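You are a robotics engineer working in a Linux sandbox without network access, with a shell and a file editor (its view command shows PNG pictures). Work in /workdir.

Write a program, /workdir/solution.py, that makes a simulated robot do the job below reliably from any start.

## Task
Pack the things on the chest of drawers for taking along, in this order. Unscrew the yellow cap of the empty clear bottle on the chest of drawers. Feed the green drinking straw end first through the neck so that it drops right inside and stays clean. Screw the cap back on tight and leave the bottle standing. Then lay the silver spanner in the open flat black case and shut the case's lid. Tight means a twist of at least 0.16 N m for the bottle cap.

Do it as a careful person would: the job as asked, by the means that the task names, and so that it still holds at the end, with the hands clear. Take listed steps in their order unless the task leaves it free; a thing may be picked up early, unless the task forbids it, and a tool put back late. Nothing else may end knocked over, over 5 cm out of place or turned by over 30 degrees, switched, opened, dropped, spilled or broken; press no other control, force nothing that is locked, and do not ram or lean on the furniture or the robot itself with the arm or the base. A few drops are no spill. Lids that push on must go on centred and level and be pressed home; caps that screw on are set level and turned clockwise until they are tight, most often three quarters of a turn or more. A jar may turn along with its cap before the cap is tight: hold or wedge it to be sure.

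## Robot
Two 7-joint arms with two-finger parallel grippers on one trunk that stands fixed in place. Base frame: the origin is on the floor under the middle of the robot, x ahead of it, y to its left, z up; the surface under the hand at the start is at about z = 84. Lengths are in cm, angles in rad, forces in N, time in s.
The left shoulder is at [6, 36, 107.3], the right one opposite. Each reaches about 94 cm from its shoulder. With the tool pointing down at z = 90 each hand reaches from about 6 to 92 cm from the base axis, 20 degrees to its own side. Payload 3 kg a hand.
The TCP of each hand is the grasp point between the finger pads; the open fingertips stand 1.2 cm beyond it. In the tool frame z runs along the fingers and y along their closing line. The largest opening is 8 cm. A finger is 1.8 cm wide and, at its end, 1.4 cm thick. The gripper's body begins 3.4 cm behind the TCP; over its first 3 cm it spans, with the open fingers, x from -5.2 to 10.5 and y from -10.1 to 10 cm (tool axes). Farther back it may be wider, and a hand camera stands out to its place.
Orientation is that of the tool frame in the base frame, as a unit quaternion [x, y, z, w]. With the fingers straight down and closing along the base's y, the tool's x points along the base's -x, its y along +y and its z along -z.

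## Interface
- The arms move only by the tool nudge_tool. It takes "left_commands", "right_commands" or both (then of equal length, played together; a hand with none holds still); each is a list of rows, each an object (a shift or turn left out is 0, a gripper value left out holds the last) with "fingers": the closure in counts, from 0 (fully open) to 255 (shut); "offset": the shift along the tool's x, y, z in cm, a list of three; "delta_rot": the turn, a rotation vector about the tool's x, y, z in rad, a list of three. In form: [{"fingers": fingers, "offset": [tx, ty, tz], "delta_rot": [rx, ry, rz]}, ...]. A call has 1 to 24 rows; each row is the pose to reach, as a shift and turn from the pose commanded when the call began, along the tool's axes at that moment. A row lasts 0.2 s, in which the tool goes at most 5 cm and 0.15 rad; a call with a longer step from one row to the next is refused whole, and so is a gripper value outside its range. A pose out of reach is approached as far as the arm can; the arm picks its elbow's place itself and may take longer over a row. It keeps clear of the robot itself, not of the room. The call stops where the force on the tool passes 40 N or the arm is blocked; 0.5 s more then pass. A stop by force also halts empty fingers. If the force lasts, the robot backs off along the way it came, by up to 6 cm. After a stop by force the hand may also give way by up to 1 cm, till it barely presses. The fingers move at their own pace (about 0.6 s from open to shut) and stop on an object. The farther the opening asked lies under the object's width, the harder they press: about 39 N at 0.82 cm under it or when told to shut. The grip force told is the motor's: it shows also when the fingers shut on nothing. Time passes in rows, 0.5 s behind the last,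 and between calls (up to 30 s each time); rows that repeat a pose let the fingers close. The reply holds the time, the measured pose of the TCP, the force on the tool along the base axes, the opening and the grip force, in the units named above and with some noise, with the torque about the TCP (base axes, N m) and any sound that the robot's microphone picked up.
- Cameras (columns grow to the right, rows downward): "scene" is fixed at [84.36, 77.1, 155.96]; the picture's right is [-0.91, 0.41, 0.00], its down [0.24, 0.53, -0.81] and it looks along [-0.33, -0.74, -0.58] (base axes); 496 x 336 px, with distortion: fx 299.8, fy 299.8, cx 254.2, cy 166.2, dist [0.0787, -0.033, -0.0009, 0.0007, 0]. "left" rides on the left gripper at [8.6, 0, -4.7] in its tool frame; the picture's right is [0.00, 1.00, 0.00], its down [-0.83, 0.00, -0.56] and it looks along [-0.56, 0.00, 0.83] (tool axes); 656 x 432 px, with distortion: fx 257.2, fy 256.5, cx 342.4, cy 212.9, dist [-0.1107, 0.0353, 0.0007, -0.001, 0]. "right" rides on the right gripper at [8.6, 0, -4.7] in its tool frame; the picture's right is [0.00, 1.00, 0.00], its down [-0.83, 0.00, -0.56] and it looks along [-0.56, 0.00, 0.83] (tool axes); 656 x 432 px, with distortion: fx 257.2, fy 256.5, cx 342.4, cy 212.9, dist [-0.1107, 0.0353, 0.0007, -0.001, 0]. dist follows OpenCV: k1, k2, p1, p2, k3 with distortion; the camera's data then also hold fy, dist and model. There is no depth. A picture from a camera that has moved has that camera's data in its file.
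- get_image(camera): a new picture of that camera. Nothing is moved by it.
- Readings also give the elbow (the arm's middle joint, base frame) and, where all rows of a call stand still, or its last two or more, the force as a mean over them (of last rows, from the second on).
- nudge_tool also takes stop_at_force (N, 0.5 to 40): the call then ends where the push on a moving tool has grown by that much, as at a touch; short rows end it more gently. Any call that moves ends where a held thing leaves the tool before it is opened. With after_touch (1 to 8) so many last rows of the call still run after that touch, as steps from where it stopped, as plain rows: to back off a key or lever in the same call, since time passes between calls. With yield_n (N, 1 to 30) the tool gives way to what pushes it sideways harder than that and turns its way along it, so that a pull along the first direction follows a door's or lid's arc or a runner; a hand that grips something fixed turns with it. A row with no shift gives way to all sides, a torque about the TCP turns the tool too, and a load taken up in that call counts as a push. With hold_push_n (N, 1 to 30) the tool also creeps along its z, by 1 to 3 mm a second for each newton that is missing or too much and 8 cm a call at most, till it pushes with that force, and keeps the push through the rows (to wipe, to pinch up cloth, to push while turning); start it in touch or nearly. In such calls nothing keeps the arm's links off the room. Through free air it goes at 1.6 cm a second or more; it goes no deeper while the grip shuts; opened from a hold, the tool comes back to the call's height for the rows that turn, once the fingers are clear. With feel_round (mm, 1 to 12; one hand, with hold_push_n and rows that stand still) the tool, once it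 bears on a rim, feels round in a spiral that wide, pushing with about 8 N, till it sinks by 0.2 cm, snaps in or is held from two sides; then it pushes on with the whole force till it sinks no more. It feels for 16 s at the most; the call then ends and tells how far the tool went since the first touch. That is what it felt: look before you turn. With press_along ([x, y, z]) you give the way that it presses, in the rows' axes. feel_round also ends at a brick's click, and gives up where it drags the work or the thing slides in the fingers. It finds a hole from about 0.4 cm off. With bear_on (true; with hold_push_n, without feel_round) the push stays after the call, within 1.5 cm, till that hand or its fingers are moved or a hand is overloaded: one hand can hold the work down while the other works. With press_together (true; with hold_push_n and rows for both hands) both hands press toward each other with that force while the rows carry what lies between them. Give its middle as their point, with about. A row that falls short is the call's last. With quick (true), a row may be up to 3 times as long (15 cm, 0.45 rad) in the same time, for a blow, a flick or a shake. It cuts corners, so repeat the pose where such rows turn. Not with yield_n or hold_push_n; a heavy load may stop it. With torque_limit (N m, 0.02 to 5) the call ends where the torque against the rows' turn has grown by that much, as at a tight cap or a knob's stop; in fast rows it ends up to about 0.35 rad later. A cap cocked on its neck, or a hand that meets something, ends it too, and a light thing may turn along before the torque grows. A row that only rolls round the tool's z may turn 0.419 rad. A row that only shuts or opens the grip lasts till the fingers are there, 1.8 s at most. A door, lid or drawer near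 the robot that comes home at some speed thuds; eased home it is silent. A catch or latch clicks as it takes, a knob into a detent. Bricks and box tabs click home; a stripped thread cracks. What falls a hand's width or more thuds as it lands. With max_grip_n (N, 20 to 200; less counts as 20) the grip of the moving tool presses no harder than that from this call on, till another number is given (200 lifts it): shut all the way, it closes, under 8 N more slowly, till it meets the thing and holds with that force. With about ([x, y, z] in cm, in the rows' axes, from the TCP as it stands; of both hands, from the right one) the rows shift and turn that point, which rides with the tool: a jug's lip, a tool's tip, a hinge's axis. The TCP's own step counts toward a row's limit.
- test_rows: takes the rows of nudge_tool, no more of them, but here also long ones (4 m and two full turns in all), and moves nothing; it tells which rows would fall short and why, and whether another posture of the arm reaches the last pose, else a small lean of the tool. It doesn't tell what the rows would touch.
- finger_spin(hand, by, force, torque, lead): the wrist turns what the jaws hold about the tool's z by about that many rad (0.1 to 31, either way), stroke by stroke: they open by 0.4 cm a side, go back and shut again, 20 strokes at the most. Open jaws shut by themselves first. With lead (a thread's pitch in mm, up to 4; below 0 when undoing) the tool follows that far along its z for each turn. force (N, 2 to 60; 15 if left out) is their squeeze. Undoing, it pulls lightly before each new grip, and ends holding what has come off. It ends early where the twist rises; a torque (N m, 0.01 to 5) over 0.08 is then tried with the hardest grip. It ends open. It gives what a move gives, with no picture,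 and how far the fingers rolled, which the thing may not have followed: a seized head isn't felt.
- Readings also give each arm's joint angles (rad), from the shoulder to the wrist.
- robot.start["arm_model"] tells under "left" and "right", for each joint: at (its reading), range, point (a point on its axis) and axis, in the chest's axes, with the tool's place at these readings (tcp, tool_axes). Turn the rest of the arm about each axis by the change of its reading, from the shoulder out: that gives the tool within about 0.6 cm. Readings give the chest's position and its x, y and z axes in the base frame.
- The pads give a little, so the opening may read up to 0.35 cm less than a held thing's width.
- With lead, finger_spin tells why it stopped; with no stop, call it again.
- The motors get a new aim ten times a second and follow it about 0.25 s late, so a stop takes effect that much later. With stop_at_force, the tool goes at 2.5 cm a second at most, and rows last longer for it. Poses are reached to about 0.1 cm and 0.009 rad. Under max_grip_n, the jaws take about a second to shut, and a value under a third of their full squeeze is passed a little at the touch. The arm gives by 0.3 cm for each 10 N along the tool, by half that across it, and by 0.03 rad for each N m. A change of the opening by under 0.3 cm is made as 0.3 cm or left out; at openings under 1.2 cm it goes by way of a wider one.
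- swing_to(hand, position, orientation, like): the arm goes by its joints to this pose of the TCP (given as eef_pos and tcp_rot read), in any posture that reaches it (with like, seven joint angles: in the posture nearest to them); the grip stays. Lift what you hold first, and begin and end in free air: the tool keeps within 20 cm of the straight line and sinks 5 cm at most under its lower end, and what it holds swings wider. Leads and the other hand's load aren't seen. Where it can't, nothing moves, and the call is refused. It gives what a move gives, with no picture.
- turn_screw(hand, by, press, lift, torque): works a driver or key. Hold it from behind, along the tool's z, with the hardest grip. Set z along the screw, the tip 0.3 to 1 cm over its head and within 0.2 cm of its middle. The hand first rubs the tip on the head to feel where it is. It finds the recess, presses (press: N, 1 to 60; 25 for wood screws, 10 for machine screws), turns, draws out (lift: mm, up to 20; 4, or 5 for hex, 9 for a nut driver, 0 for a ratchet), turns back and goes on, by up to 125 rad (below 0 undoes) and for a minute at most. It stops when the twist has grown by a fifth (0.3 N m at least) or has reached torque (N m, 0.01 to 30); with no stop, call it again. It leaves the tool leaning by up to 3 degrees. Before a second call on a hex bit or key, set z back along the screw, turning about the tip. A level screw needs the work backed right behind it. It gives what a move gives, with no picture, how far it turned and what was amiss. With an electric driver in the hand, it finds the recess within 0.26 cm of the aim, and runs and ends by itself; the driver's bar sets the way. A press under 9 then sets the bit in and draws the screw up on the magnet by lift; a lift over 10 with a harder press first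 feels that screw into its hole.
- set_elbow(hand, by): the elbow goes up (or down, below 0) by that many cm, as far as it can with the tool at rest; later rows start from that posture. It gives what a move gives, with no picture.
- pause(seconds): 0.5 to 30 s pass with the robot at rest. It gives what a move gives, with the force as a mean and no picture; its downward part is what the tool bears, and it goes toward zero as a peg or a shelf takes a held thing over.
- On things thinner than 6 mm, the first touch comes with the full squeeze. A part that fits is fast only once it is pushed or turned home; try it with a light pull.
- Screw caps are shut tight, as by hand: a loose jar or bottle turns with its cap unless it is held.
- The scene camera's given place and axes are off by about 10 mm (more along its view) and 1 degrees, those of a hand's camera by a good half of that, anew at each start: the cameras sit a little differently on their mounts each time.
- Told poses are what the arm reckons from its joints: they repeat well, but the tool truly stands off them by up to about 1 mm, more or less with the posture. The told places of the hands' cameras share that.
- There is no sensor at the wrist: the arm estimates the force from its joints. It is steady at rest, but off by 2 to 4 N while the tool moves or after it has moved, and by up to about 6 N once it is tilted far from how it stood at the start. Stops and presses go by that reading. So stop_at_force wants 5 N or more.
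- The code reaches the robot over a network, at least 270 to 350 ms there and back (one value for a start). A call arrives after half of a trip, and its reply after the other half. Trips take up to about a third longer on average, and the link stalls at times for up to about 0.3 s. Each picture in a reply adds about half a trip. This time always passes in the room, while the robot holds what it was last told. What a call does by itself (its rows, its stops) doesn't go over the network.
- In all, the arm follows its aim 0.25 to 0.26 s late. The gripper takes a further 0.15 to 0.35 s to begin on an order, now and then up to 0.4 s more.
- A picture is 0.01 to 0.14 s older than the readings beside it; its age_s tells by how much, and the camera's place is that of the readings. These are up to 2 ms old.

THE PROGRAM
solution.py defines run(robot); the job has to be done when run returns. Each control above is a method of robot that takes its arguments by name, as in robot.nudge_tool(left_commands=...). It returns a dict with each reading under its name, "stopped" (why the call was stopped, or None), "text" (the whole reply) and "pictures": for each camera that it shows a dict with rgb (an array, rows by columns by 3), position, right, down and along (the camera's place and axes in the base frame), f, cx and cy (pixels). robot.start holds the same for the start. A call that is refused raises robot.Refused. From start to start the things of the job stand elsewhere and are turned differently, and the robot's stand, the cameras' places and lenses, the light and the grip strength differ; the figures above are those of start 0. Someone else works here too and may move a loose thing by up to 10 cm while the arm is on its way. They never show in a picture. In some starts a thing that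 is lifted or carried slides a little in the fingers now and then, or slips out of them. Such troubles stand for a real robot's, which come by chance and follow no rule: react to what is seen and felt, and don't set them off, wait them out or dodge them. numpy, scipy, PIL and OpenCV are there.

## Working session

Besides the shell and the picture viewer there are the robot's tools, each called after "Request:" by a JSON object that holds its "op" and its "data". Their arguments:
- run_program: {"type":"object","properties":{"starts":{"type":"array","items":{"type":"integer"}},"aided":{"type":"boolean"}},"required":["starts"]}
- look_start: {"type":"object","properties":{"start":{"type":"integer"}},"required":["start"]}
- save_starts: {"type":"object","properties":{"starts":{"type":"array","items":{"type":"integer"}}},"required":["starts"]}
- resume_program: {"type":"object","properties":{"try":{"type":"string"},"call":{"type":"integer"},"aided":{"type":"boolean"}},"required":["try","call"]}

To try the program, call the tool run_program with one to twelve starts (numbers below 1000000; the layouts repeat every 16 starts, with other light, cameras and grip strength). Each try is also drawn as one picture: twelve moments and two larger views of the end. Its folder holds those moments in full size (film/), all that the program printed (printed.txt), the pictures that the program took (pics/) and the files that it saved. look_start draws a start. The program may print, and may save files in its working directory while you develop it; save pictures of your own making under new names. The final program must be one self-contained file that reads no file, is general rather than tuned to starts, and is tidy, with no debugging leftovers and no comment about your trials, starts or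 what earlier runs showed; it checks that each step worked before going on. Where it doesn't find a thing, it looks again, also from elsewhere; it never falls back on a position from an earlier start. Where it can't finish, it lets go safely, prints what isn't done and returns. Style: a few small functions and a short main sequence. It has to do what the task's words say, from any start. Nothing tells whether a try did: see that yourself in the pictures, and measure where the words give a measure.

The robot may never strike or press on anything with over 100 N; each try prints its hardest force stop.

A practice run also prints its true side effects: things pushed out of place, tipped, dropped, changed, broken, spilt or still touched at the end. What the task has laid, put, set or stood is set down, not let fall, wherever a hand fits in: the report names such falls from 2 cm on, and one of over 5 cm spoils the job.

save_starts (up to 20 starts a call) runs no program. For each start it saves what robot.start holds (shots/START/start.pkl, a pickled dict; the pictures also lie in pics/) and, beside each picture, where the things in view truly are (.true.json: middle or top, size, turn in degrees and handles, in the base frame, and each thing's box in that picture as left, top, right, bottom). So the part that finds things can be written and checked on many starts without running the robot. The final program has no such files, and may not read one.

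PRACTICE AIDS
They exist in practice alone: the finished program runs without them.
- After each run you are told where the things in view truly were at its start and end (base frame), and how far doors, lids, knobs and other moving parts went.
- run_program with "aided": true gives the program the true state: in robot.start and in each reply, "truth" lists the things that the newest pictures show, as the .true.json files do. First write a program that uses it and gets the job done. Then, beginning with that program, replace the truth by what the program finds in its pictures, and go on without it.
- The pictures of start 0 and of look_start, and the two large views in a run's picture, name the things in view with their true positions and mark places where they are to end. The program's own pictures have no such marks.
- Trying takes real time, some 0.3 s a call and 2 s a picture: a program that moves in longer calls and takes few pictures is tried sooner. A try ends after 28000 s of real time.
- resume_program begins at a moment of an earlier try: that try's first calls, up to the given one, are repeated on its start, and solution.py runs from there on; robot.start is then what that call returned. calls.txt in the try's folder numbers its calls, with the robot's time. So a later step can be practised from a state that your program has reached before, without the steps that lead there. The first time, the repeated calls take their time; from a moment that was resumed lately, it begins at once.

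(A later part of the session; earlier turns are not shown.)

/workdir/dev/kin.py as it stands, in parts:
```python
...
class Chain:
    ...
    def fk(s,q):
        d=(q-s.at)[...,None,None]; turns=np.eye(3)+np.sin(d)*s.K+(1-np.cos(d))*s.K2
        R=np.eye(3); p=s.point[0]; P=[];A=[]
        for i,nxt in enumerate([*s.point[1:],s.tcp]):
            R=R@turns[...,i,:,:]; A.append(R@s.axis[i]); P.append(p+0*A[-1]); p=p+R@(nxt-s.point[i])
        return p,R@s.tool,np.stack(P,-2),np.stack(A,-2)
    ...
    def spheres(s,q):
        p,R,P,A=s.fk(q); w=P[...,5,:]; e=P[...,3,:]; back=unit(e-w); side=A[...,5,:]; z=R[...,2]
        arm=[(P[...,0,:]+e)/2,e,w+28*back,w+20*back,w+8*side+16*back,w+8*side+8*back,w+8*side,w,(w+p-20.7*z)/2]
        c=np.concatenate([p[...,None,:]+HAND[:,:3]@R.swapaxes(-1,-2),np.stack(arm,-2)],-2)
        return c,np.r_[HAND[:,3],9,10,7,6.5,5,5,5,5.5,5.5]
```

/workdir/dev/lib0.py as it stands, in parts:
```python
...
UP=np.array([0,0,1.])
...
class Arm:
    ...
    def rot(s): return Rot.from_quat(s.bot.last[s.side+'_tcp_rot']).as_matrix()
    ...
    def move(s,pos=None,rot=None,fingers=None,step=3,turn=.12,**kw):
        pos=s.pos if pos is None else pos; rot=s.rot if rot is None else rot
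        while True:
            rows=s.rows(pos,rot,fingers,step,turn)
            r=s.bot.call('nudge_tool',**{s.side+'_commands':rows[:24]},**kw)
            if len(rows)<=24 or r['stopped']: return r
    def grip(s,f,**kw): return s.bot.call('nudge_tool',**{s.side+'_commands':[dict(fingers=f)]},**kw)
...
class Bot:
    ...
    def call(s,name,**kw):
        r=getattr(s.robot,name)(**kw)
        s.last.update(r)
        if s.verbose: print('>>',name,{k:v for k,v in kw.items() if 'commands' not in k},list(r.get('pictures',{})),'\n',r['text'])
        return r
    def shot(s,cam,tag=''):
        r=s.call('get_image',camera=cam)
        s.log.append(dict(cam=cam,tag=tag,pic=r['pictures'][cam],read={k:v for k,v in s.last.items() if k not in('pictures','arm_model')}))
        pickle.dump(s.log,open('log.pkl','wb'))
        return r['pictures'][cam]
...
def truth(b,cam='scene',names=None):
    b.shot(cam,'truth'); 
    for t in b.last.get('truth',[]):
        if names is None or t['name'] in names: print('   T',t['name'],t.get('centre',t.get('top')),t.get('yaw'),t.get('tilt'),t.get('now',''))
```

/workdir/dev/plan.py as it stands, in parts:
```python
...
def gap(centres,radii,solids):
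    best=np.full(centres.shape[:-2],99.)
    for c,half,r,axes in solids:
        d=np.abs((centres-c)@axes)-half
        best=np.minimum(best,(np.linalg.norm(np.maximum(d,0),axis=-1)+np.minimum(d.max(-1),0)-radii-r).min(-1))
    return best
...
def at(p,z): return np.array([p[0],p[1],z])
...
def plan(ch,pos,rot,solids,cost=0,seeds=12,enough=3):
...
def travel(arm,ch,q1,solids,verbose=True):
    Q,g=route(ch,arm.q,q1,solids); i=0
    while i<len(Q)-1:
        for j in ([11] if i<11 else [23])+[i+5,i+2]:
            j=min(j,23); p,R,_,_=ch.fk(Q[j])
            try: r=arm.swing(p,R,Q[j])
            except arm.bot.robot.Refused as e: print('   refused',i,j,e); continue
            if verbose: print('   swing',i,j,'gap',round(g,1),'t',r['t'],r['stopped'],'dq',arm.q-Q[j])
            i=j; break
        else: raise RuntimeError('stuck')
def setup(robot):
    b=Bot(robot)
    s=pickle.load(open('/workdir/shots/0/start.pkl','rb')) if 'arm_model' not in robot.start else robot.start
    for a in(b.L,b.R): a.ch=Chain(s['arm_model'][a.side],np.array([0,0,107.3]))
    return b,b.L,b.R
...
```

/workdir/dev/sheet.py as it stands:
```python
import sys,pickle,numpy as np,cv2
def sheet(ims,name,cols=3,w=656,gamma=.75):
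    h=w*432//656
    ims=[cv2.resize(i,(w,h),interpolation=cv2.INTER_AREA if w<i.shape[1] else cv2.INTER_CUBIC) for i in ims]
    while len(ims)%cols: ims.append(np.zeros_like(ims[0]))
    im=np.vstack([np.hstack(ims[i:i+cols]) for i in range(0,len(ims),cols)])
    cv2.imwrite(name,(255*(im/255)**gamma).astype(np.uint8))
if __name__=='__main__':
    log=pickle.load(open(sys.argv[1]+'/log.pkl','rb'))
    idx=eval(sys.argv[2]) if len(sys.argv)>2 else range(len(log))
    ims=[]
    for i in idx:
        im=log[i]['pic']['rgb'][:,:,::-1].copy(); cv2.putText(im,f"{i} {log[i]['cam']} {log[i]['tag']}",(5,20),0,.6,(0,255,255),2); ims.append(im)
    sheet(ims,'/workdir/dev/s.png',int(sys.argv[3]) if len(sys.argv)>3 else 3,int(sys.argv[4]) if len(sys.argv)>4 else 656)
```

View /workdir/dev/s.png

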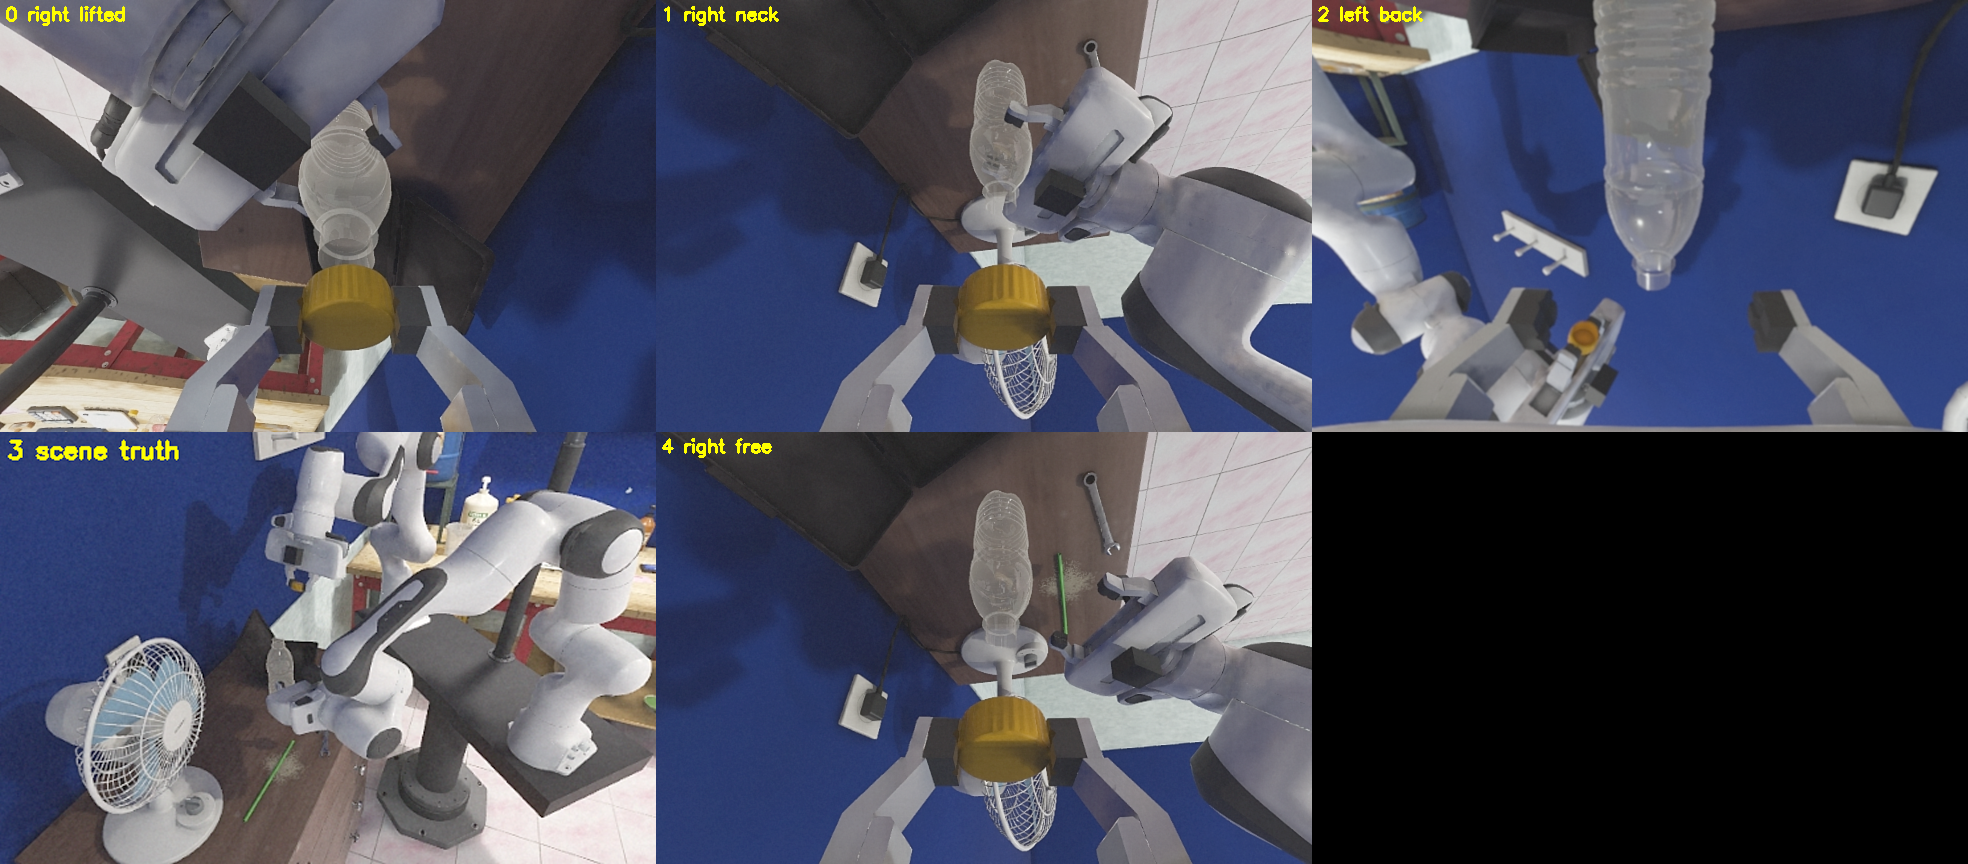

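View /workdir/runs/005_start0/film.png

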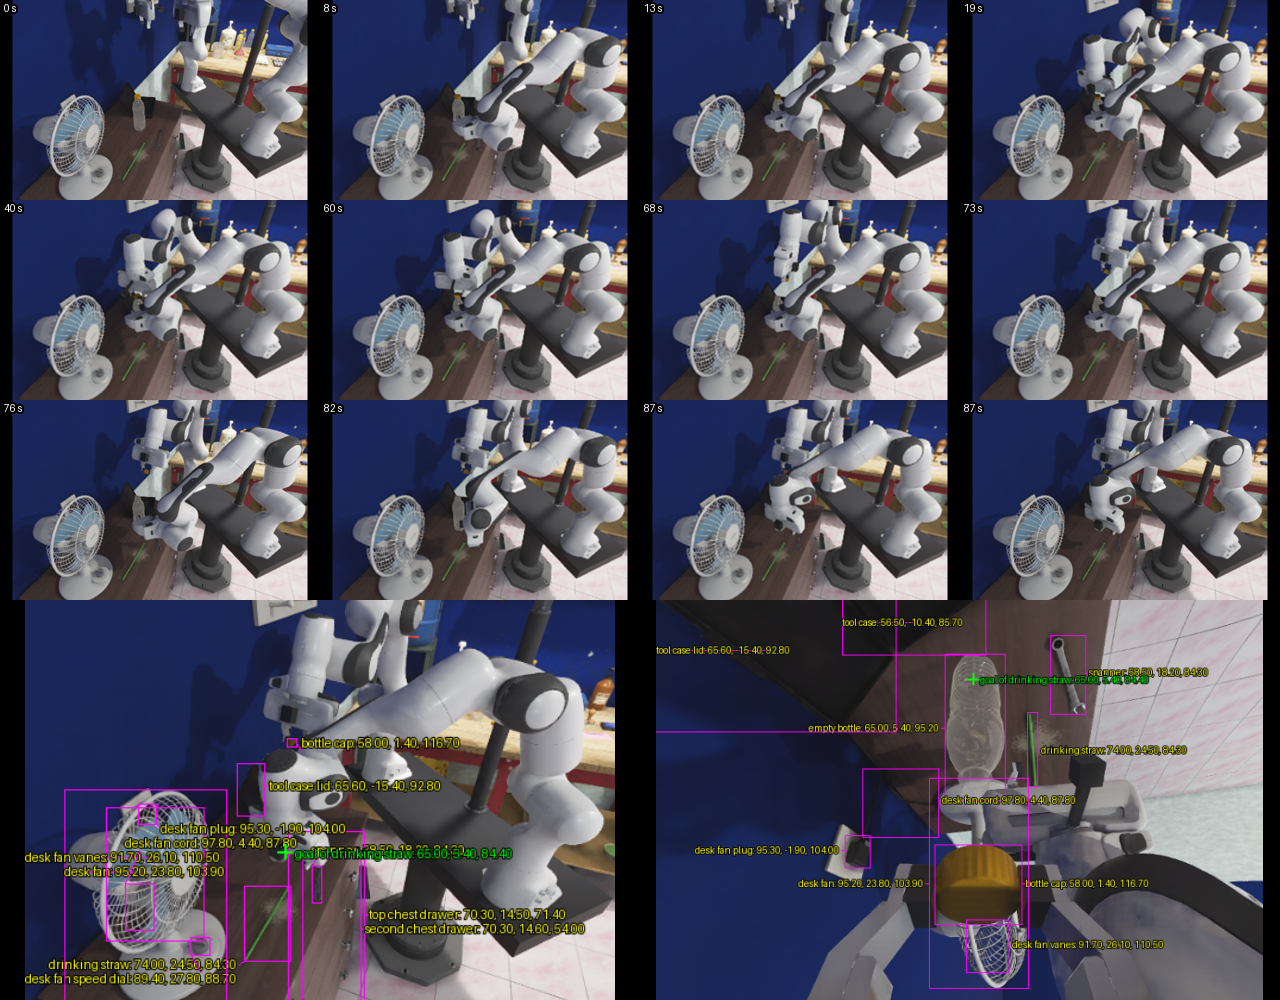

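```bash
cd /workdir; python3 - <<'E'
s=open('dev/plan.py').read()
s=s.replace("        else: raise RuntimeError('stuck')","""        else:
            j=min(i+3,23); p,R,_,_=ch.fk(Q[j]); r=arm.move(p,R); print('   rows',i,j,r['stopped'],arm.q-Q[j],gap(*ch.spheres(Q[j]),solids)); i=j""")
open('dev/plan.py','w').write(s)
E
cat dev/lib0.py dev/kin.py dev/plan.py dev/e3.py > solution.py
```

```text
(no output)
```

Request:
{"op": "resume_program", "data": {"try": "004_start0", "call": 15, "aided": true}}

```text
start 0: the program ran to its end; ended at 143 s after 57 calls; force stops 0; side effects: green straw broken; spare bottle is still touched; spare bottle/cap is still touched; picture: runs/006_start0/film.png
truly, at the start (base frame, cm): empty bottle middle [65.0, 5.4, 95.2], turned 145.0 degrees; drinking straw middle [74.0, 24.5, 84.3], turned 135.0 degrees; spare bottle top [65.0, 5.4, 84.4], turned 145.0 degrees; spanner middle [58.5, 18.2, 84.3], turned 62.0 degrees; tool case top [56.5, -10.4, 84.4], turned -119.0 degrees; tool case lid middle [65.6, -15.4, 92.8], turned to 115.0 degrees (shut 0.0, open 115.0); bottle cap middle [65.0, 5.4, 106.0], turned 145.0 degrees
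truly, at the end (base frame, cm): empty bottle middle [64.9, 5.4, 95.2], turned 145.0 degrees; drinking straw middle [64.5, 5.4, 95.1], turned 157.0 degrees; spare bottle top [65.0, 5.4, 84.4], turned 145.0 degrees; spanner middle [58.5, 18.2, 84.3], turned 62.0 degrees; tool case top [56.5, -10.4, 84.4], turned -119.0 degrees; tool case lid middle [65.6, -15.4, 92.8], turned to 115.0 degrees (shut 0.0, open 115.0); bottle cap middle [64.9, 5.3, 109.0], turned 168.0 degrees; tool case middle [56.5, -10.4, 85.7], turned -119.0 degrees; top chest drawer middle [70.3, 14.5, 71.4], slid to 0.0 (shut 0.0, open 34.3); desk fan plug middle [95.3, -1.9, 104.0], turned -135.0 degrees; desk fan vanes middle [91.7, 26.1, 110.5], turned to 0.0 degrees (shut 0.0, open 180.0); desk fan speed dial middle [89.4, 27.8, 88.7], turned to 0.0 degrees (shut 0.0, open 120.0); desk fan cord middle [97.8, 4.4, 87.8]; desk fan middle [95.2, 23.8, 103.9], turned -125.0 degrees
truly, parts that move: tool case lid turns from 0 (shut) to 115 (open) degrees: 115 at the start, 115 to 115 on the way, 115 at the end; top chest drawer slides from 0 (shut) to 343 (open) mm: 0 at the start, 0 to 0 on the way, 0 at the end; desk fan vanes turns from 0 (shut) to 180 (open) degrees: 0 at the start, 0 to 0 on the way, 0 at the end; desk fan speed dial turns from 0 (shut) to 120 (open) degrees: 0 at the start, 0 to 0 on the way, 0 at the end; second chest drawer slides from 0 (shut) to 343 (open) mm: 0 at the start, 0 to 0 on the way, 0 at the end
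 [ 0.23  0.27 -0.07  1.91  1.68  1.45  0.95]
 [ 0.23  0.38 -0.07  1.93  1.7   1.47  0.83]] [np.float64(1.2524081688423352), np.float64(0.859457865562411), np.float64(2.503821481952547)]
   swing 0 11 gap 1.5 t 103.0 None dq [ 0.01  0.   -0.   -0.    0.    0.   -0.  ]
   swing 11 23 gap 1.5 t 105.0 None dq [ 0.  0. -0. -0.  0.  0. -0.]
   T drinking straw [65.0, 5.4, 119.7] 157.0 180 
## in t: 108.5 | Lpos: [64.98, 6.37, 122.0] | Lforce: [-1.4, -3.6, -1.7] | Ltorque: [-0.25, -0.29, 0.1] | Lwidth: 0.18 | Lgrip_force: 20.2 | Rpos: [57.81, 1.23, 117.28] | Rforce: [3.1, -0.4, -0.7] | Rtorque: [0.35, 0.18, 0.09] | Rwidth: 3.02 | Rgrip_force: 38.5 | left joints allow a turn about the tool's z of: [4.712, -0.873]
## in t: 112.1 | Lpos: [64.98, 6.43, 107.77] | Lforce: [-2.4, -2.9, -2.0] | Ltorque: [-0.24, -0.33, 0.24] | Lwidth: 0.18 | Lgrip_force: 20.0 | Rpos: [57.8, 1.23, 117.28] | Rforce: [3.1, -0.4, -0.7] | Rtorque: [0.35, 0.19, 0.09] | Rwidth: 3.02 | Rgrip_force: 38.8 | left joints allow a turn about the tool's z of: [4.363, -1.222]
[ 0.21  0.38 -0.05  1.93  1.7   1.46  0.82]
   T empty bottle [65.0, 5.4, 95.2] 145.0 0 
   T drinking straw [64.9, 5.5, 98.5] 157.0 180 
## drop t: 115.0 | Lpos: [64.98, 6.41, 107.81] | Lforce: [-2.5, -3.1, -2.1] | Lmean force: [-2.4, -3.05, -2.18] | Ltorque: [-0.26, -0.32, 0.29] | Lwidth: 2.66 | Lgrip_force: 0.0 | Rpos: [57.81, 1.23, 117.28] | Rforce: [3.1, -0.5, -0.9] | Rmean force: [3.12, -0.46, -0.82] | Rtorque: [0.36, 0.18, 0.09] | Rwidth: 3.02 | Rgrip_force: 38.4 | left joints allow a turn about the tool's z of: [4.363, -1.222]
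   T empty bottle [65.0, 5.4, 95.2] 145.0 0 
   T drinking straw [64.9, 5.4, 95.1] 157.0 180 
   swing 0 11 gap 2.4 t 124.0 None dq [-0.01  0.    0.01 -0.   -0.    0.   -0.  ]
   swing 11 23 gap 2.4 t 127.2 None dq [ 0.01  0.   -0.02  0.    0.    0.01 -0.  ]
## hold t: 132.4 | Lpos: [64.85, 5.79, 98.03] | Lforce: [-2.7, -2.3, -2.4] | Lmean force: [-2.34, -2.06, -2.21] | Ltorque: [-0.23, -0.26, 0.17] | Lwidth: 5.69 | Lgrip_force: 15.9 | Rpos: [57.8, 1.24, 117.28] | Rforce: [1.4, 1.0, -3.6] | Rmean force: [1.39, 1.0, -3.47] | Rtorque: [0.36, -0.05, -0.02] | Rwidth: 3.02 | Rgrip_force: 38.6 | left joints allow a turn about the tool's z of: [1.222, -4.538]
   swing 0 11 gap 7.3 t 137.4 None dq [ 0.02 -0.   -0.02  0.    0.01 -0.   -0.  ]
   swing 11 23 gap 7.3 t 140.8 None dq [-0.    0.    0.01 -0.    0.    0.    0.  ]
   T empty bottle [64.9, 5.4, 95.2] 145.0 0 
   T bottle cap [64.9, 5.3, 109.0] 168.0 1
```

```bash
cd /workdir; head -22 runs/006_start0/printed.txt | cut -c1-200 | tail -18; python3 dev/sheet.py runs/006_start0 "[5,6,8,10,11,12,14,15,18,19,20,21]" 4 492; cat runs/006_start0/calls.txt | sed -n '28,45p' | tr '\n' ';'; tail -1  runs/006_start0/calls.txt
```

```text
   T bottle cap [58.1, 1.4, 116.7] -41.0 20 
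1 [np.float64(1.6537672619183228), np.float64(1.0317490053131113), np.float64(3.095373696916752)] {np.int64(0), np.int64(1)}
   swing 0 11 gap 2.9 t 81.7 None dq [ 0.03 -0.   -0.03  0.    0.01  0.   -0.01]
   refused 11 23 it found no way there; nothing moved
   swing 11 16 gap 2.9 t 83.8 None dq [ 0.04 -0.   -0.04  0.    0.01  0.   -0.01]
   refused 16 23 it found no way there; nothing moved
   swing 16 21 gap 2.9 t 86.2 None dq [ 0.01  0.   -0.01 -0.    0.01 -0.   -0.01]
   refused 21 23 it found no way there; nothing moved
   refused 21 23 it found no way there; nothing moved
   refused 21 23 it found no way there; nothing moved
   rows 21 23 None [-0.16 -0.    0.18 -0.   -0.08  0.    0.05] 2.9362251311735
## down t: 92.5 | Lpos: [67.47, 17.87, 85.28] | Lforce: [-0.9, -1.7, -0.1] | Ltorque: [0.12, 0.0, 0.04] | Lwidth: 2.7 | Lgrip_force: 0.2 | Rpos: [57.81, 1.23, 117.28] | Rforce: [1.3, -0.8, -2.5] | Rto
## grip t: 95.8 | Lpos: [67.47, 17.86, 85.27] | Lforce: [-1.1, -1.7, 0.0] | Lmean force: [-0.88, -1.63, -0.06] | Ltorque: [0.14, -0.02, 0.05] | Lwidth: 0.18 | Lgrip_force: 19.6 | Rpos: [57.81, 1.23, 1
   T drinking straw [74.0, 24.6, 96.4] 135.0 90 
-90 [[ 0.24  0.14 -0.07  1.78  1.64  1.42  1.22]
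 [ 0.24  0.19 -0.07  1.86  1.66  1.43  1.08]
 [ 0.23  0.27 -0.07  1.91  1.68  1.45  0.95]
 [ 0.23  0.38 -0.07  1.93  1.7   1.47  0.83]] [np.float64(1.2524081688423352), np.float64(0.859457865562411), np.float64(2.503821481952547)]
28 81.7 s swing_to;29 83.8 s swing_to;30 86.2 s swing_to;31 88.7 s nudge_tool;32 90.0 s nudge_tool;33 90.3 s get_image;34 92.5 s nudge_tool;35 95.8 s nudge_tool;36 96.0 s get_image;37 98.0 s nudge_tool;38 98.2 s get_image;39 98.7 s get_image;40 103.0 s swing_to;41 105.0 s swing_to;42 105.3 s get_image;43 105.7 s get_image;44 106.2 s get_image;45 108.5 s nudge_tool;67 142.7 s get_image
```

View /workdir/dev/s.png

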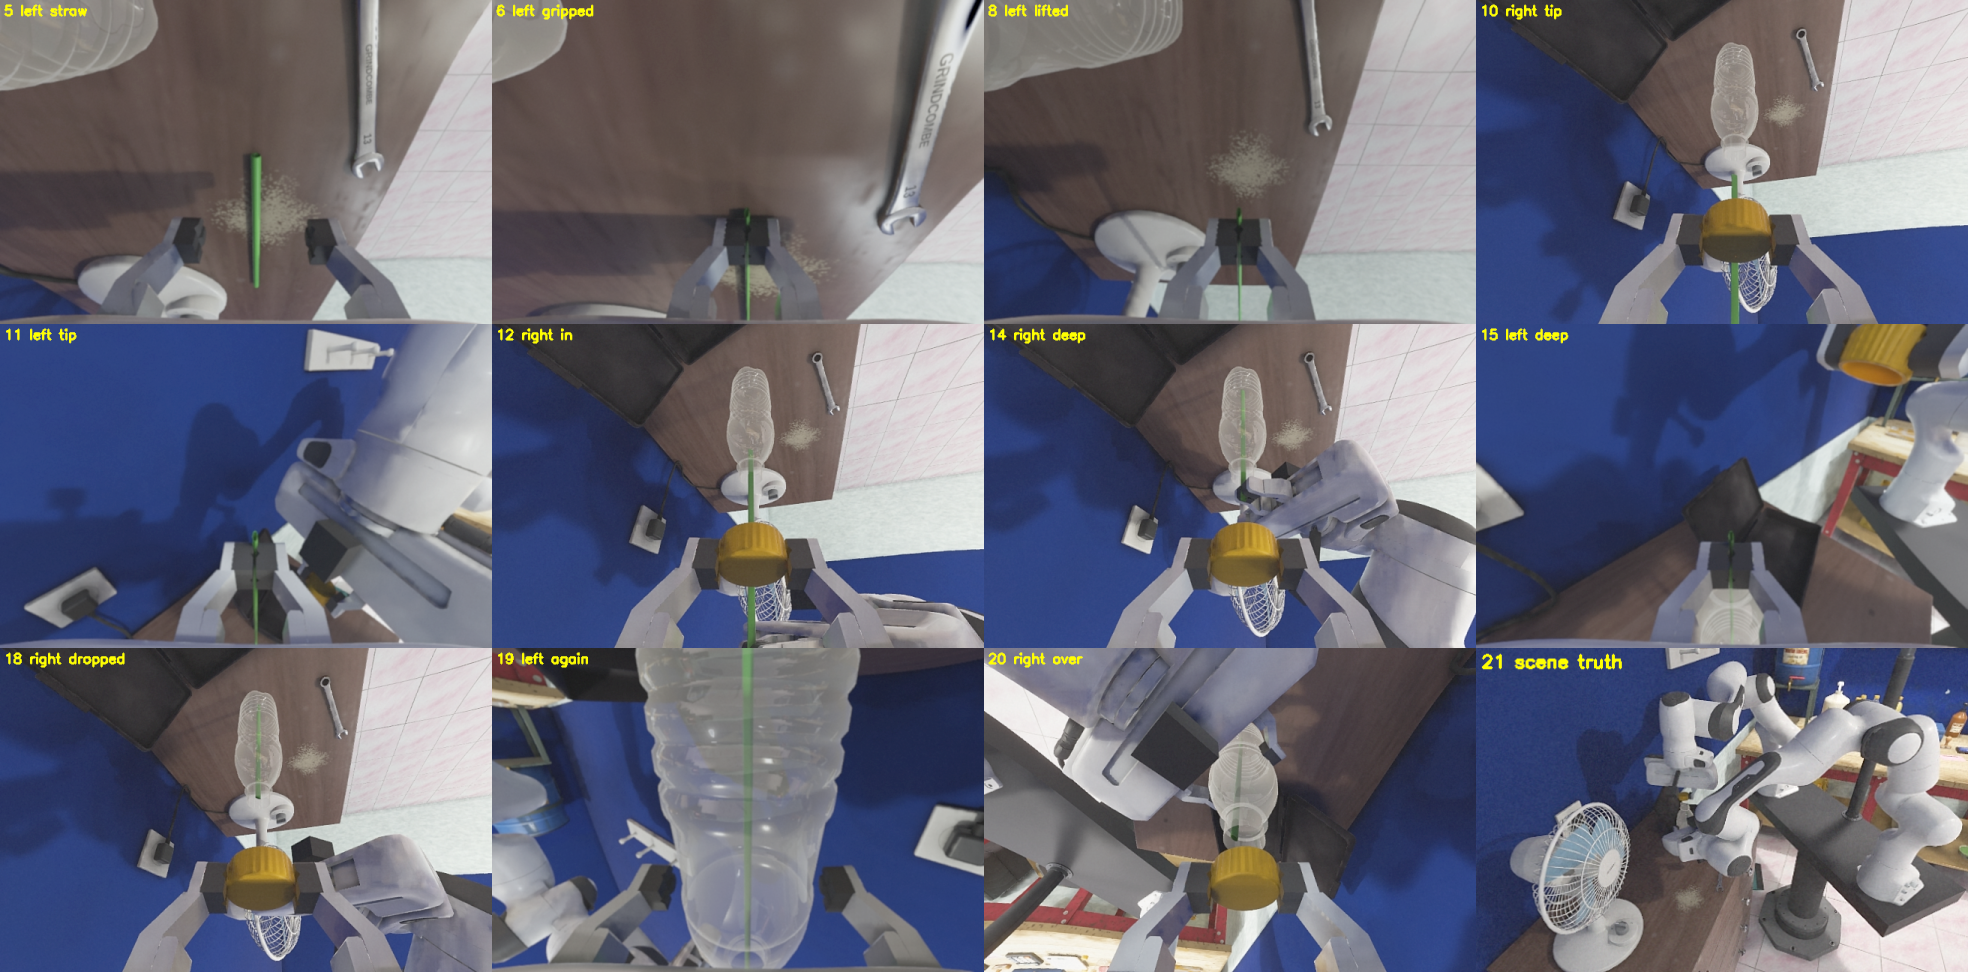

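```bash
cd /workdir; cat > dev/e4.py <<'E'
def run(robot):
    b,L,R=setup(robot); p=L.pos
    for f in (231,233,235,237):
        L.grip(200); r=L.grip(f); print(f,round(8*(1-f/255),2),r['t'],r['left_width'],r['left_grip_force'])
        r=b.call('pause',seconds=1); print('    ',r['left_width'],r['left_grip_force'])
        r=L.move(p+.8*UP,step=.4); print('    ',r['left_width'],r['left_grip_force'],r['stopped']); truth(b,names=['drinking straw']); L.move(p,step=.4)
E
cat dev/lib0.py dev/kin.py dev/plan.py dev/e4.py > solution.py
```

```text
(no output)
```

Request:
{"op": "resume_program", "data": {"try": "006_start0", "call": 34, "aided": true}}

```text
start 0: the program ran to its end; ended at 123 s after 24 calls; force stops 0; side effects: green straw is still touched; spare bottle/cap is still touched; picture: runs/007_start0/film.png
truly, at the start (base frame, cm): empty bottle middle [65.0, 5.4, 95.2], turned 145.0 degrees; drinking straw middle [74.0, 24.5, 84.3], turned 135.0 degrees; spare bottle top [65.0, 5.4, 84.4], turned 145.0 degrees; spanner middle [58.5, 18.2, 84.3], turned 62.0 degrees; tool case top [56.5, -10.4, 84.4], turned -119.0 degrees; tool case lid middle [65.6, -15.4, 92.8], turned to 115.0 degrees (shut 0.0, open 115.0); bottle cap middle [65.0, 5.4, 106.0], turned 145.0 degrees
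truly, at the end (base frame, cm): empty bottle middle [65.0, 5.4, 95.2], turned 145.0 degrees; drinking straw middle [74.0, 24.6, 84.3], turned 135.0 degrees; spare bottle top [65.0, 5.4, 84.4], turned 145.0 degrees; spanner middle [58.5, 18.2, 84.3], turned 62.0 degrees; tool case lid middle [65.6, -15.4, 92.8], turned to 115.0 degrees (shut 0.0, open 115.0); bottle cap middle [58.1, 1.4, 116.7], turned -41.0 degrees; top chest drawer middle [70.3, 14.5, 71.4], slid to 0.0 (shut 0.0, open 34.3); desk fan speed dial middle [89.4, 27.8, 88.7], turned to 0.0 degrees (shut 0.0, open 120.0); desk fan middle [95.2, 23.8, 103.9], turned -125.0 degrees; tool case middle [56.5, -10.4, 85.7], turned -119.0 degrees; second chest drawer middle [70.3, 14.6, 54.0], slid to 0.0 (shut 0.0, open 34.3); desk fan cord middle [97.8, 4.4, 87.8]; desk fan vanes middle [91.7, 26.1, 110.5], turned to 0.0 degrees (shut 0.0, open 180.0); desk fan plug middle [95.3, -1.9, 104.0], turned -135.0 degrees
truly, parts that move: tool case lid turns from 0 (shut) to 115 (open) degrees: 115 at the start, 115 to 115 on the way, 115 at the end; top chest drawer slides from 0 (shut) to 343 (open) mm: 0 at the start, 0 to 0 on the way, 0 at the end; desk fan vanes turns from 0 (shut) to 180 (open) degrees: 0 at the start, 0 to 0 on the way, 0 at the end; desk fan speed dial turns from 0 (shut) to 120 (open) degrees: 0 at the start, 0 to 0 on the way, 0 at the end; second chest drawer slides from 0 (shut) to 343 (open) mm: 0 at the start, 0 to 0 on the way, 0 at the end
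231 0.75 94.4 0.79 0.1
     0.79 0.0
     0.79 0.1 None
   T drinking straw [74.0, 24.5, 84.3] 135.0 90 
233 0.69 102.1 0.76 0.0
     0.76 0.0
     0.76 0.2 None
   T drinking straw [74.0, 24.5, 84.3] 135.0 90 
235 0.63 109.7 0.72 0.0
     0.72 0.0
     0.72 0.0 None
   T drinking straw [74.0, 24.5, 84.3] 135.0 90 
237 0.56 118.3 0.61 1.1
     0.61 1.8
     0.61 1.2 None
   T drinking straw [73.9, 24.6, 85.1] 135.0 90
```

```bash
cd /workdir; cat > dev/e4.py <<'E'
def run(robot):
    b,L,R=setup(robot); p=L.pos
    for f in (237,238,239,240,240,241,242,243):
        L.grip(200); r=L.grip(f); print(f,round(8*(1-f/255),2),r['t'],r['left_width'],r['left_grip_force'],end=' ')
        r=b.call('pause',seconds=.5); print('    ',r['left_width'],r['left_grip_force'],r['text'].count('sound'))
    L.grip(200); b.shot('left')
E
cat dev/lib0.py dev/kin.py dev/plan.py dev/e4.py > solution.py
```

```text
(no output)
```

Request:
{"op": "resume_program", "data": {"try": "006_start0", "call": 34}}

```text
start 0: the program ran to its end; ended at 133 s after 26 calls; force stops 0; side effects: green straw broken; spare bottle/cap is still touched; picture: runs/008_start0/film.png
truly, at the start (base frame, cm): empty bottle middle [65.0, 5.4, 95.2], turned 145.0 degrees; drinking straw middle [74.0, 24.5, 84.3], turned 135.0 degrees; spare bottle top [65.0, 5.4, 84.4], turned 145.0 degrees; spanner middle [58.5, 18.2, 84.3], turned 62.0 degrees; tool case top [56.5, -10.4, 84.4], turned -119.0 degrees; tool case lid middle [65.6, -15.4, 92.8], turned to 115.0 degrees (shut 0.0, open 115.0); bottle cap middle [65.0, 5.4, 106.0], turned 145.0 degrees
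truly, at the end (base frame, cm): empty bottle middle [65.0, 5.4, 95.2], turned 145.0 degrees; drinking straw middle [74.0, 24.5, 84.3], turned 135.0 degrees; spare bottle top [65.0, 5.4, 84.4], turned 145.0 degrees; spanner middle [58.5, 18.2, 84.3], turned 62.0 degrees; tool case lid middle [65.6, -15.4, 92.8], turned to 115.0 degrees (shut 0.0, open 115.0); bottle cap middle [58.1, 1.4, 116.7], turned -41.0 degrees; top chest drawer middle [70.3, 14.5, 71.4], slid to 0.0 (shut 0.0, open 34.3); desk fan speed dial middle [89.4, 27.8, 88.7], turned to 0.0 degrees (shut 0.0, open 120.0); desk fan middle [95.2, 23.8, 103.9], turned -125.0 degrees; tool case middle [56.5, -10.4, 85.7], turned -119.0 degrees; second chest drawer middle [70.3, 14.6, 54.0], slid to 0.0 (shut 0.0, open 34.3); desk fan cord middle [97.8, 4.4, 87.8]; desk fan vanes middle [91.7, 26.1, 110.5], turned to 0.0 degrees (shut 0.0, open 180.0); desk fan plug middle [95.3, -1.9, 104.0], turned -135.0 degrees
truly, parts that move: tool case lid turns from 0 (shut) to 115 (open) degrees: 115 at the start, 115 to 115 on the way, 115 at the end; top chest drawer slides from 0 (shut) to 343 (open) mm: 0 at the start, 0 to 0 on the way, 0 at the end; desk fan speed dial turns from 0 (shut) to 120 (open) degrees: 0 at the start, 0 to 0 on the way, 0 at the end; second chest drawer slides from 0 (shut) to 343 (open) mm: 0 at the start, 0 to 0 on the way, 0 at the end; desk fan vanes turns from 0 (shut) to 180 (open) degrees: 0 at the start, 0 to 0 on the way, 0 at the end
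237 0.56 95.3 0.61 1.4      0.58 1.2 0
238 0.53 99.3 0.76 0.1      0.58 1.1 0
239 0.5 104.3 1.01 0.1      0.83 0.1 0
240 0.47 109.8 0.5 2.8      0.5 3.3 0
240 0.47 115.0 0.65 0.1      0.18 22.4 0
241 0.44 118.8 0.79 0.0      0.65 0.1 0
242 0.41 124.5 0.47 0.0      0.47 0.0 0
243 0.38 129.9 0.5 0.0      0.5 0.0 0
```

```bash
cd /workdir; cat > dev/e4.py <<'E'
def run(robot):
    b,L,R=setup(robot); p=L.pos
    def trial(f,start,**kw):
        t=L.grip(start,**kw)['t']; r=L.grip(f); out=[(round(r['t']-t,1),r['left_width'],r['left_grip_force'])]
        for _ in range(3): r=b.call('pause',seconds=.5); out.append((r['left_width'],r['left_grip_force']))
        print(start,f,round(8*(1-f/255),2),kw,*out)
    L.move(p+3*UP)
    for m in (20,200):
        for f in (235,237,238,239,240): trial(f,200,max_grip_n=m)
    L.grip(200); L.move(p,step=1)
    print('on straw')
    for f in (236,237,237,237,237,238,238,238): trial(f,200)
    L.grip(200)
E
cat dev/lib0.py dev/kin.py dev/plan.py dev/e4.py > solution.py
```

```text
(no output)
```

Request:
{"op": "resume_program", "data": {"try": "006_start0", "call": 34}}

```text
start 0: the program ran to its end; ended at 218 s after 94 calls; force stops 0; side effects: green straw broken; spare bottle/cap is still touched; picture: runs/009_start0/film.png
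truly, at the start (base frame, cm): empty bottle middle [65.0, 5.4, 95.2], turned 145.0 degrees; drinking straw middle [74.0, 24.5, 84.3], turned 135.0 degrees; spare bottle top [65.0, 5.4, 84.4], turned 145.0 degrees; spanner middle [58.5, 18.2, 84.3], turned 62.0 degrees; tool case top [56.5, -10.4, 84.4], turned -119.0 degrees; tool case lid middle [65.6, -15.4, 92.8], turned to 115.0 degrees (shut 0.0, open 115.0); bottle cap middle [65.0, 5.4, 106.0], turned 145.0 degrees
truly, at the end (base frame, cm): empty bottle middle [65.0, 5.4, 95.2], turned 145.0 degrees; drinking straw middle [74.0, 24.6, 84.3], turned 135.0 degrees; spare bottle top [65.0, 5.4, 84.4], turned 145.0 degrees; spanner middle [58.5, 18.2, 84.3], turned 62.0 degrees; tool case lid middle [65.6, -15.4, 92.8], turned to 115.0 degrees (shut 0.0, open 115.0); bottle cap middle [58.1, 1.4, 116.7], turned -41.0 degrees; top chest drawer middle [70.3, 14.5, 71.4], slid to 0.0 (shut 0.0, open 34.3); desk fan speed dial middle [89.4, 27.8, 88.7], turned to 0.0 degrees (shut 0.0, open 120.0); desk fan middle [95.2, 23.8, 103.9], turned -125.0 degrees; tool case middle [56.5, -10.4, 85.7], turned -119.0 degrees; second chest drawer middle [70.3, 14.6, 54.0], slid to 0.0 (shut 0.0, open 34.3); desk fan cord middle [97.8, 4.4, 87.8]; desk fan vanes middle [91.7, 26.1, 110.5], turned to 0.0 degrees (shut 0.0, open 180.0); desk fan plug middle [95.3, -1.9, 104.0], turned -135.0 degrees
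truly, parts that move: tool case lid turns from 0 (shut) to 115 (open) degrees: 115 at the start, 115 to 115 on the way, 115 at the end; top chest drawer slides from 0 (shut) to 343 (open) mm: 0 at the start, 0 to 0 on the way, 0 at the end; desk fan speed dial turns from 0 (shut) to 120 (open) degrees: 0 at the start, 0 to 0 on the way, 0 at the end; second chest drawer slides from 0 (shut) to 343 (open) mm: 0 at the start, 0 to 0 on the way, 0 at the end; desk fan vanes turns from 0 (shut) to 180 (open) degrees: 0 at the start, 0 to 0 on the way, 0 at the end
200 235 0.63 {'max_grip_n': 20} (1.6, 0.79, 0.0) (0.79, 0.1) (0.79, 0.1) (0.79, 0.0)
200 237 0.56 {'max_grip_n': 20} (1.4, 0.76, 0.0) (0.5, 0.2) (0.5, 0.1) (0.5, 0.0)
200 238 0.53 {'max_grip_n': 20} (2.8, 0.65, 0.0) (0.65, 0.1) (0.65, 0.1) (0.65, 0.1)
200 239 0.5 {'max_grip_n': 20} (1.4, 0.72, 0.1) (0.43, 0.0) (0.43, 0.0) (0.43, 0.2)
200 240 0.47 {'max_grip_n': 20} (3.0, 0.4, 0.1) (0.4, 0.1) (0.4, 0.0) (0.4, 0.0)
200 235 0.63 {'max_grip_n': 200} (1.2, 0.58, 0.0) (0.58, 0.2) (0.58, 0.0) (0.58, 0.0)
200 237 0.56 {'max_grip_n': 200} (1.2, 0.58, 0.1) (0.58, 0.1) (0.58, 0.1) (0.58, 0.1)
200 238 0.53 {'max_grip_n': 200} (1.4, 0.54, 0.0) (0.54, 0.0) (0.54, 0.0) (0.54, 0.0)
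200 239 0.5 {'max_grip_n': 200} (1.2, 0.47, 0.0) (0.47, 0.1) (0.47, 0.0) (0.47, 0.0)
200 240 0.47 {'max_grip_n': 200} (1.1, 0.54, 0.0) (0.54, 0.1) (0.54, 0.1) (0.54, 0.1)
on straw
200 236 0.6 {} (1.4, 0.54, 2.1) (0.54, 1.4) (0.54, 1.5) (0.54, 1.8)
200 237 0.56 {} (1.4, 0.54, 2.2) (0.54, 1.7) (0.54, 2.2) (0.54, 1.6)
200 237 0.56 {} (1.4, 0.54, 1.4) (0.54, 1.7) (0.54, 2.0) (0.54, 2.5)
200 237 0.56 {} (1.2, 0.54, 2.0) (0.54, 1.9) (0.54, 1.7) (0.54, 2.4)
200 237 0.56 {} (1.3, 0.68, 0.0) (0.68, 0.2) (0.68, 0.0) (0.68, 0.1)
200 238 0.53 {} (1.3, 0.58, 1.5) (0.58, 1.3) (0.58, 1.3) (0.58, 1.4)
200 238 0.53 {} (1.3, 0.58, 1.0) (0.58, 1.9) (0.58, 1.2) (0.58, 1.3)
200 238 0.53 {} (1.8, 0.47, 0.1) (0.47, 0.1) (0.47, 0.0) (0.47, 0.2)
```

```bash
cd /workdir; cat > dev/e4.py <<'E'
def run(robot):
    b,L,R=setup(robot); p=L.pos
    L.grip(200,max_grip_n=200)
    for start,f in ((200,234),(215,234),(None,234),(215,235)):
        out=[]
        for k in range(14):
            t=L.grip(start)['t'] if start else b.last['t']
            r=L.grip(f+(0 if start else k%2)); out.append((round(r['t']-t,1),r['left_width'],r['left_grip_force']))
        print(start,f,round(8*(1-f/255),2),*out)
    for k in range(12):
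        L.grip(215); r=L.grip(234)
        if .63<r['left_width']<.67: break
    print(r['left_width'],r['left_grip_force'])
    r=L.move(p+3*UP,step=1); print(r['left_width'],r['left_grip_force'],r['stopped']); truth(b,names=['drinking straw'])
    r=L.move(p+10*UP,step=4); print(r['left_width'],r['left_grip_force'],r['stopped']); truth(b,names=['drinking straw'])
E
cat dev/lib0.py dev/kin.py dev/plan.py dev/e4.py > solution.py
```

```text
(no output)
```

Request:
{"op": "resume_program", "data": {"try": "006_start0", "call": 34, "aided": true}}

```text
start 0: the program ran to its end; ended at 225 s after 107 calls; force stops 0; side effects: spare bottle/cap is still touched; picture: runs/010_start0/film.png
truly, at the start (base frame, cm): empty bottle middle [65.0, 5.4, 95.2], turned 145.0 degrees; drinking straw middle [74.0, 24.5, 84.3], turned 135.0 degrees; spare bottle top [65.0, 5.4, 84.4], turned 145.0 degrees; spanner middle [58.5, 18.2, 84.3], turned 62.0 degrees; tool case top [56.5, -10.4, 84.4], turned -119.0 degrees; tool case lid middle [65.6, -15.4, 92.8], turned to 115.0 degrees (shut 0.0, open 115.0); bottle cap middle [65.0, 5.4, 106.0], turned 145.0 degrees
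truly, at the end (base frame, cm): empty bottle middle [65.0, 5.4, 95.2], turned 145.0 degrees; drinking straw middle [74.0, 24.5, 84.3], turned 135.0 degrees; spare bottle top [65.0, 5.4, 84.4], turned 145.0 degrees; spanner middle [58.5, 18.2, 84.3], turned 62.0 degrees; tool case lid middle [65.6, -15.4, 92.8], turned to 115.0 degrees (shut 0.0, open 115.0); bottle cap middle [58.1, 1.4, 116.7], turned -41.0 degrees; top chest drawer middle [70.3, 14.5, 71.4], slid to 0.0 (shut 0.0, open 34.3); desk fan speed dial middle [89.4, 27.8, 88.7], turned to 0.0 degrees (shut 0.0, open 120.0); desk fan middle [95.2, 23.8, 103.9], turned -125.0 degrees; desk fan vanes middle [91.7, 26.1, 110.5], turned to 0.0 degrees (shut 0.0, open 180.0); tool case middle [56.5, -10.4, 85.7], turned -119.0 degrees; desk fan cord middle [97.8, 4.4, 87.8]; desk fan plug middle [95.3, -1.9, 104.0], turned -135.0 degrees; second chest drawer middle [70.3, 14.6, 54.0], slid to 0.0 (shut 0.0, open 34.3)
truly, parts that move: tool case lid turns from 0 (shut) to 115 (open) degrees: 115 at the start, 115 to 115 on the way, 115 at the end; top chest drawer slides from 0 (shut) to 343 (open) mm: 0 at the start, 0 to 0 on the way, 0 at the end; desk fan speed dial turns from 0 (shut) to 120 (open) degrees: 0 at the start, 0 to 0 on the way, 0 at the end; second chest drawer slides from 0 (shut) to 343 (open) mm: 0 at the start, 0 to 0 on the way, 0 at the end; desk fan vanes turns from 0 (shut) to 180 (open) degrees: 0 at the start, 0 to 0 on the way, 0 at the end
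200 234 0.66 (1.3, 0.61, 1.1) (1.4, 0.65, 0.1) (1.2, 0.65, 0.0) (1.4, 0.72, 0.2) (1.4, 0.65, 0.0) (1.1, 0.68, 0.1) (1.4, 0.76, 0.1) (1.2, 0.68, 0.1) (1.4, 0.61, 1.0) (1.4, 0.65, 0.7) (1.4, 0.65, 0.0) (1.2, 0.72, 0.0) (1.2, 0.61, 0.3) (1.3, 0.65, 0.2)
215 234 0.66 (1.4, 0.68, 0.0) (1.4, 0.61, 1.2) (1.6, 0.65, 0.1) (1.3, 0.68, 0.0) (1.2, 0.61, 0.9) (1.1, 0.65, 0.3) (1.6, 0.65, 0.0) (1.2, 0.68, 0.0) (1.2, 0.61, 0.9) (1.3, 0.65, 0.1) (1.4, 0.68, 0.1) (1.4, 0.61, 0.7) (1.2, 0.65, 0.1) (1.3, 0.68, 0.1)
None 234 0.66 (1.0, 0.68, 0.0) (1.0, 0.68, 0.1) (1.0, 0.68, 0.1) (0.9, 0.68, 0.0) (1.0, 0.68, 0.1) (1.0, 0.68, 0.1) (1.0, 0.68, 0.1) (1.0, 0.68, 0.2) (1.0, 0.68, 0.1) (1.0, 0.68, 0.0) (0.9, 0.68, 0.1) (1.0, 0.68, 0.0) (1.0, 0.68, 0.0) (1.0, 0.68, 0.1)
215 235 0.63 (1.3, 0.61, 1.6) (1.4, 0.61, 0.9) (1.2, 0.65, 0.0) (1.4, 0.68, 0.0) (1.2, 0.61, 0.9) (1.4, 0.65, 0.2) (1.2, 0.65, 0.1) (1.4, 0.72, 0.1) (1.4, 0.65, 0.2) (1.4, 0.65, 0.0) (1.2, 0.68, 0.0) (1.2, 0.61, 1.2) (1.3, 0.65, 0.1) (1.4, 0.68, 0.1)
0.65 0.1
0.65 0.0 None
   T drinking straw [74.0, 24.5, 84.3] 135.0 90 
0.65 0.2 None
   T drinking straw [74.0, 24.5, 84.3] 135.0 90
```

```bash
cd /workdir; cat > dev/e5.py <<'E'
def rb(b,r,note):
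    print(note,r['t'],r['right_eef_pos'],r['right_wrist_force'],r['right_wrist_torque'],r['left_wrist_torque'],r['right_width'],r['right_grip_force'],r['stopped'],{k:v for k,v in r.items() if not k.startswith(('left_','right_','chest')) and k not in('t','text','pictures','truth','stopped')})
def run(robot):
    b,L,R=setup(robot); p=R.pos; Rm=R.rot
    rb(b,b.call('pause',seconds=.5),'rest')
    rb(b,R.move(at(p,107.6),Rm,step=.5),'near')
    rb(b,R.move(at(p,106.2),Rm,step=.1,stop_at_force=5),'touch'); truth(b,'right',names=['bottle cap','empty bottle'])
    rb(b,b.call('finger_spin',hand='right',by=12,force=25,lead=3,torque=.3),'spin'); truth(b,'right',names=['bottle cap','empty bottle'])
    rb(b,R.grip(255),'shut')
    for k in range(6):
        rb(b,R.move(R.pos,R.rot@Rot.from_rotvec([0,0,.04]).as_matrix(),turn=.02),'twist'); 
    truth(b,'right',names=['bottle cap','empty bottle'])
E
cat dev/lib0.py dev/kin.py dev/plan.py dev/e5.py > solution.py
```

```text
(no output)
```

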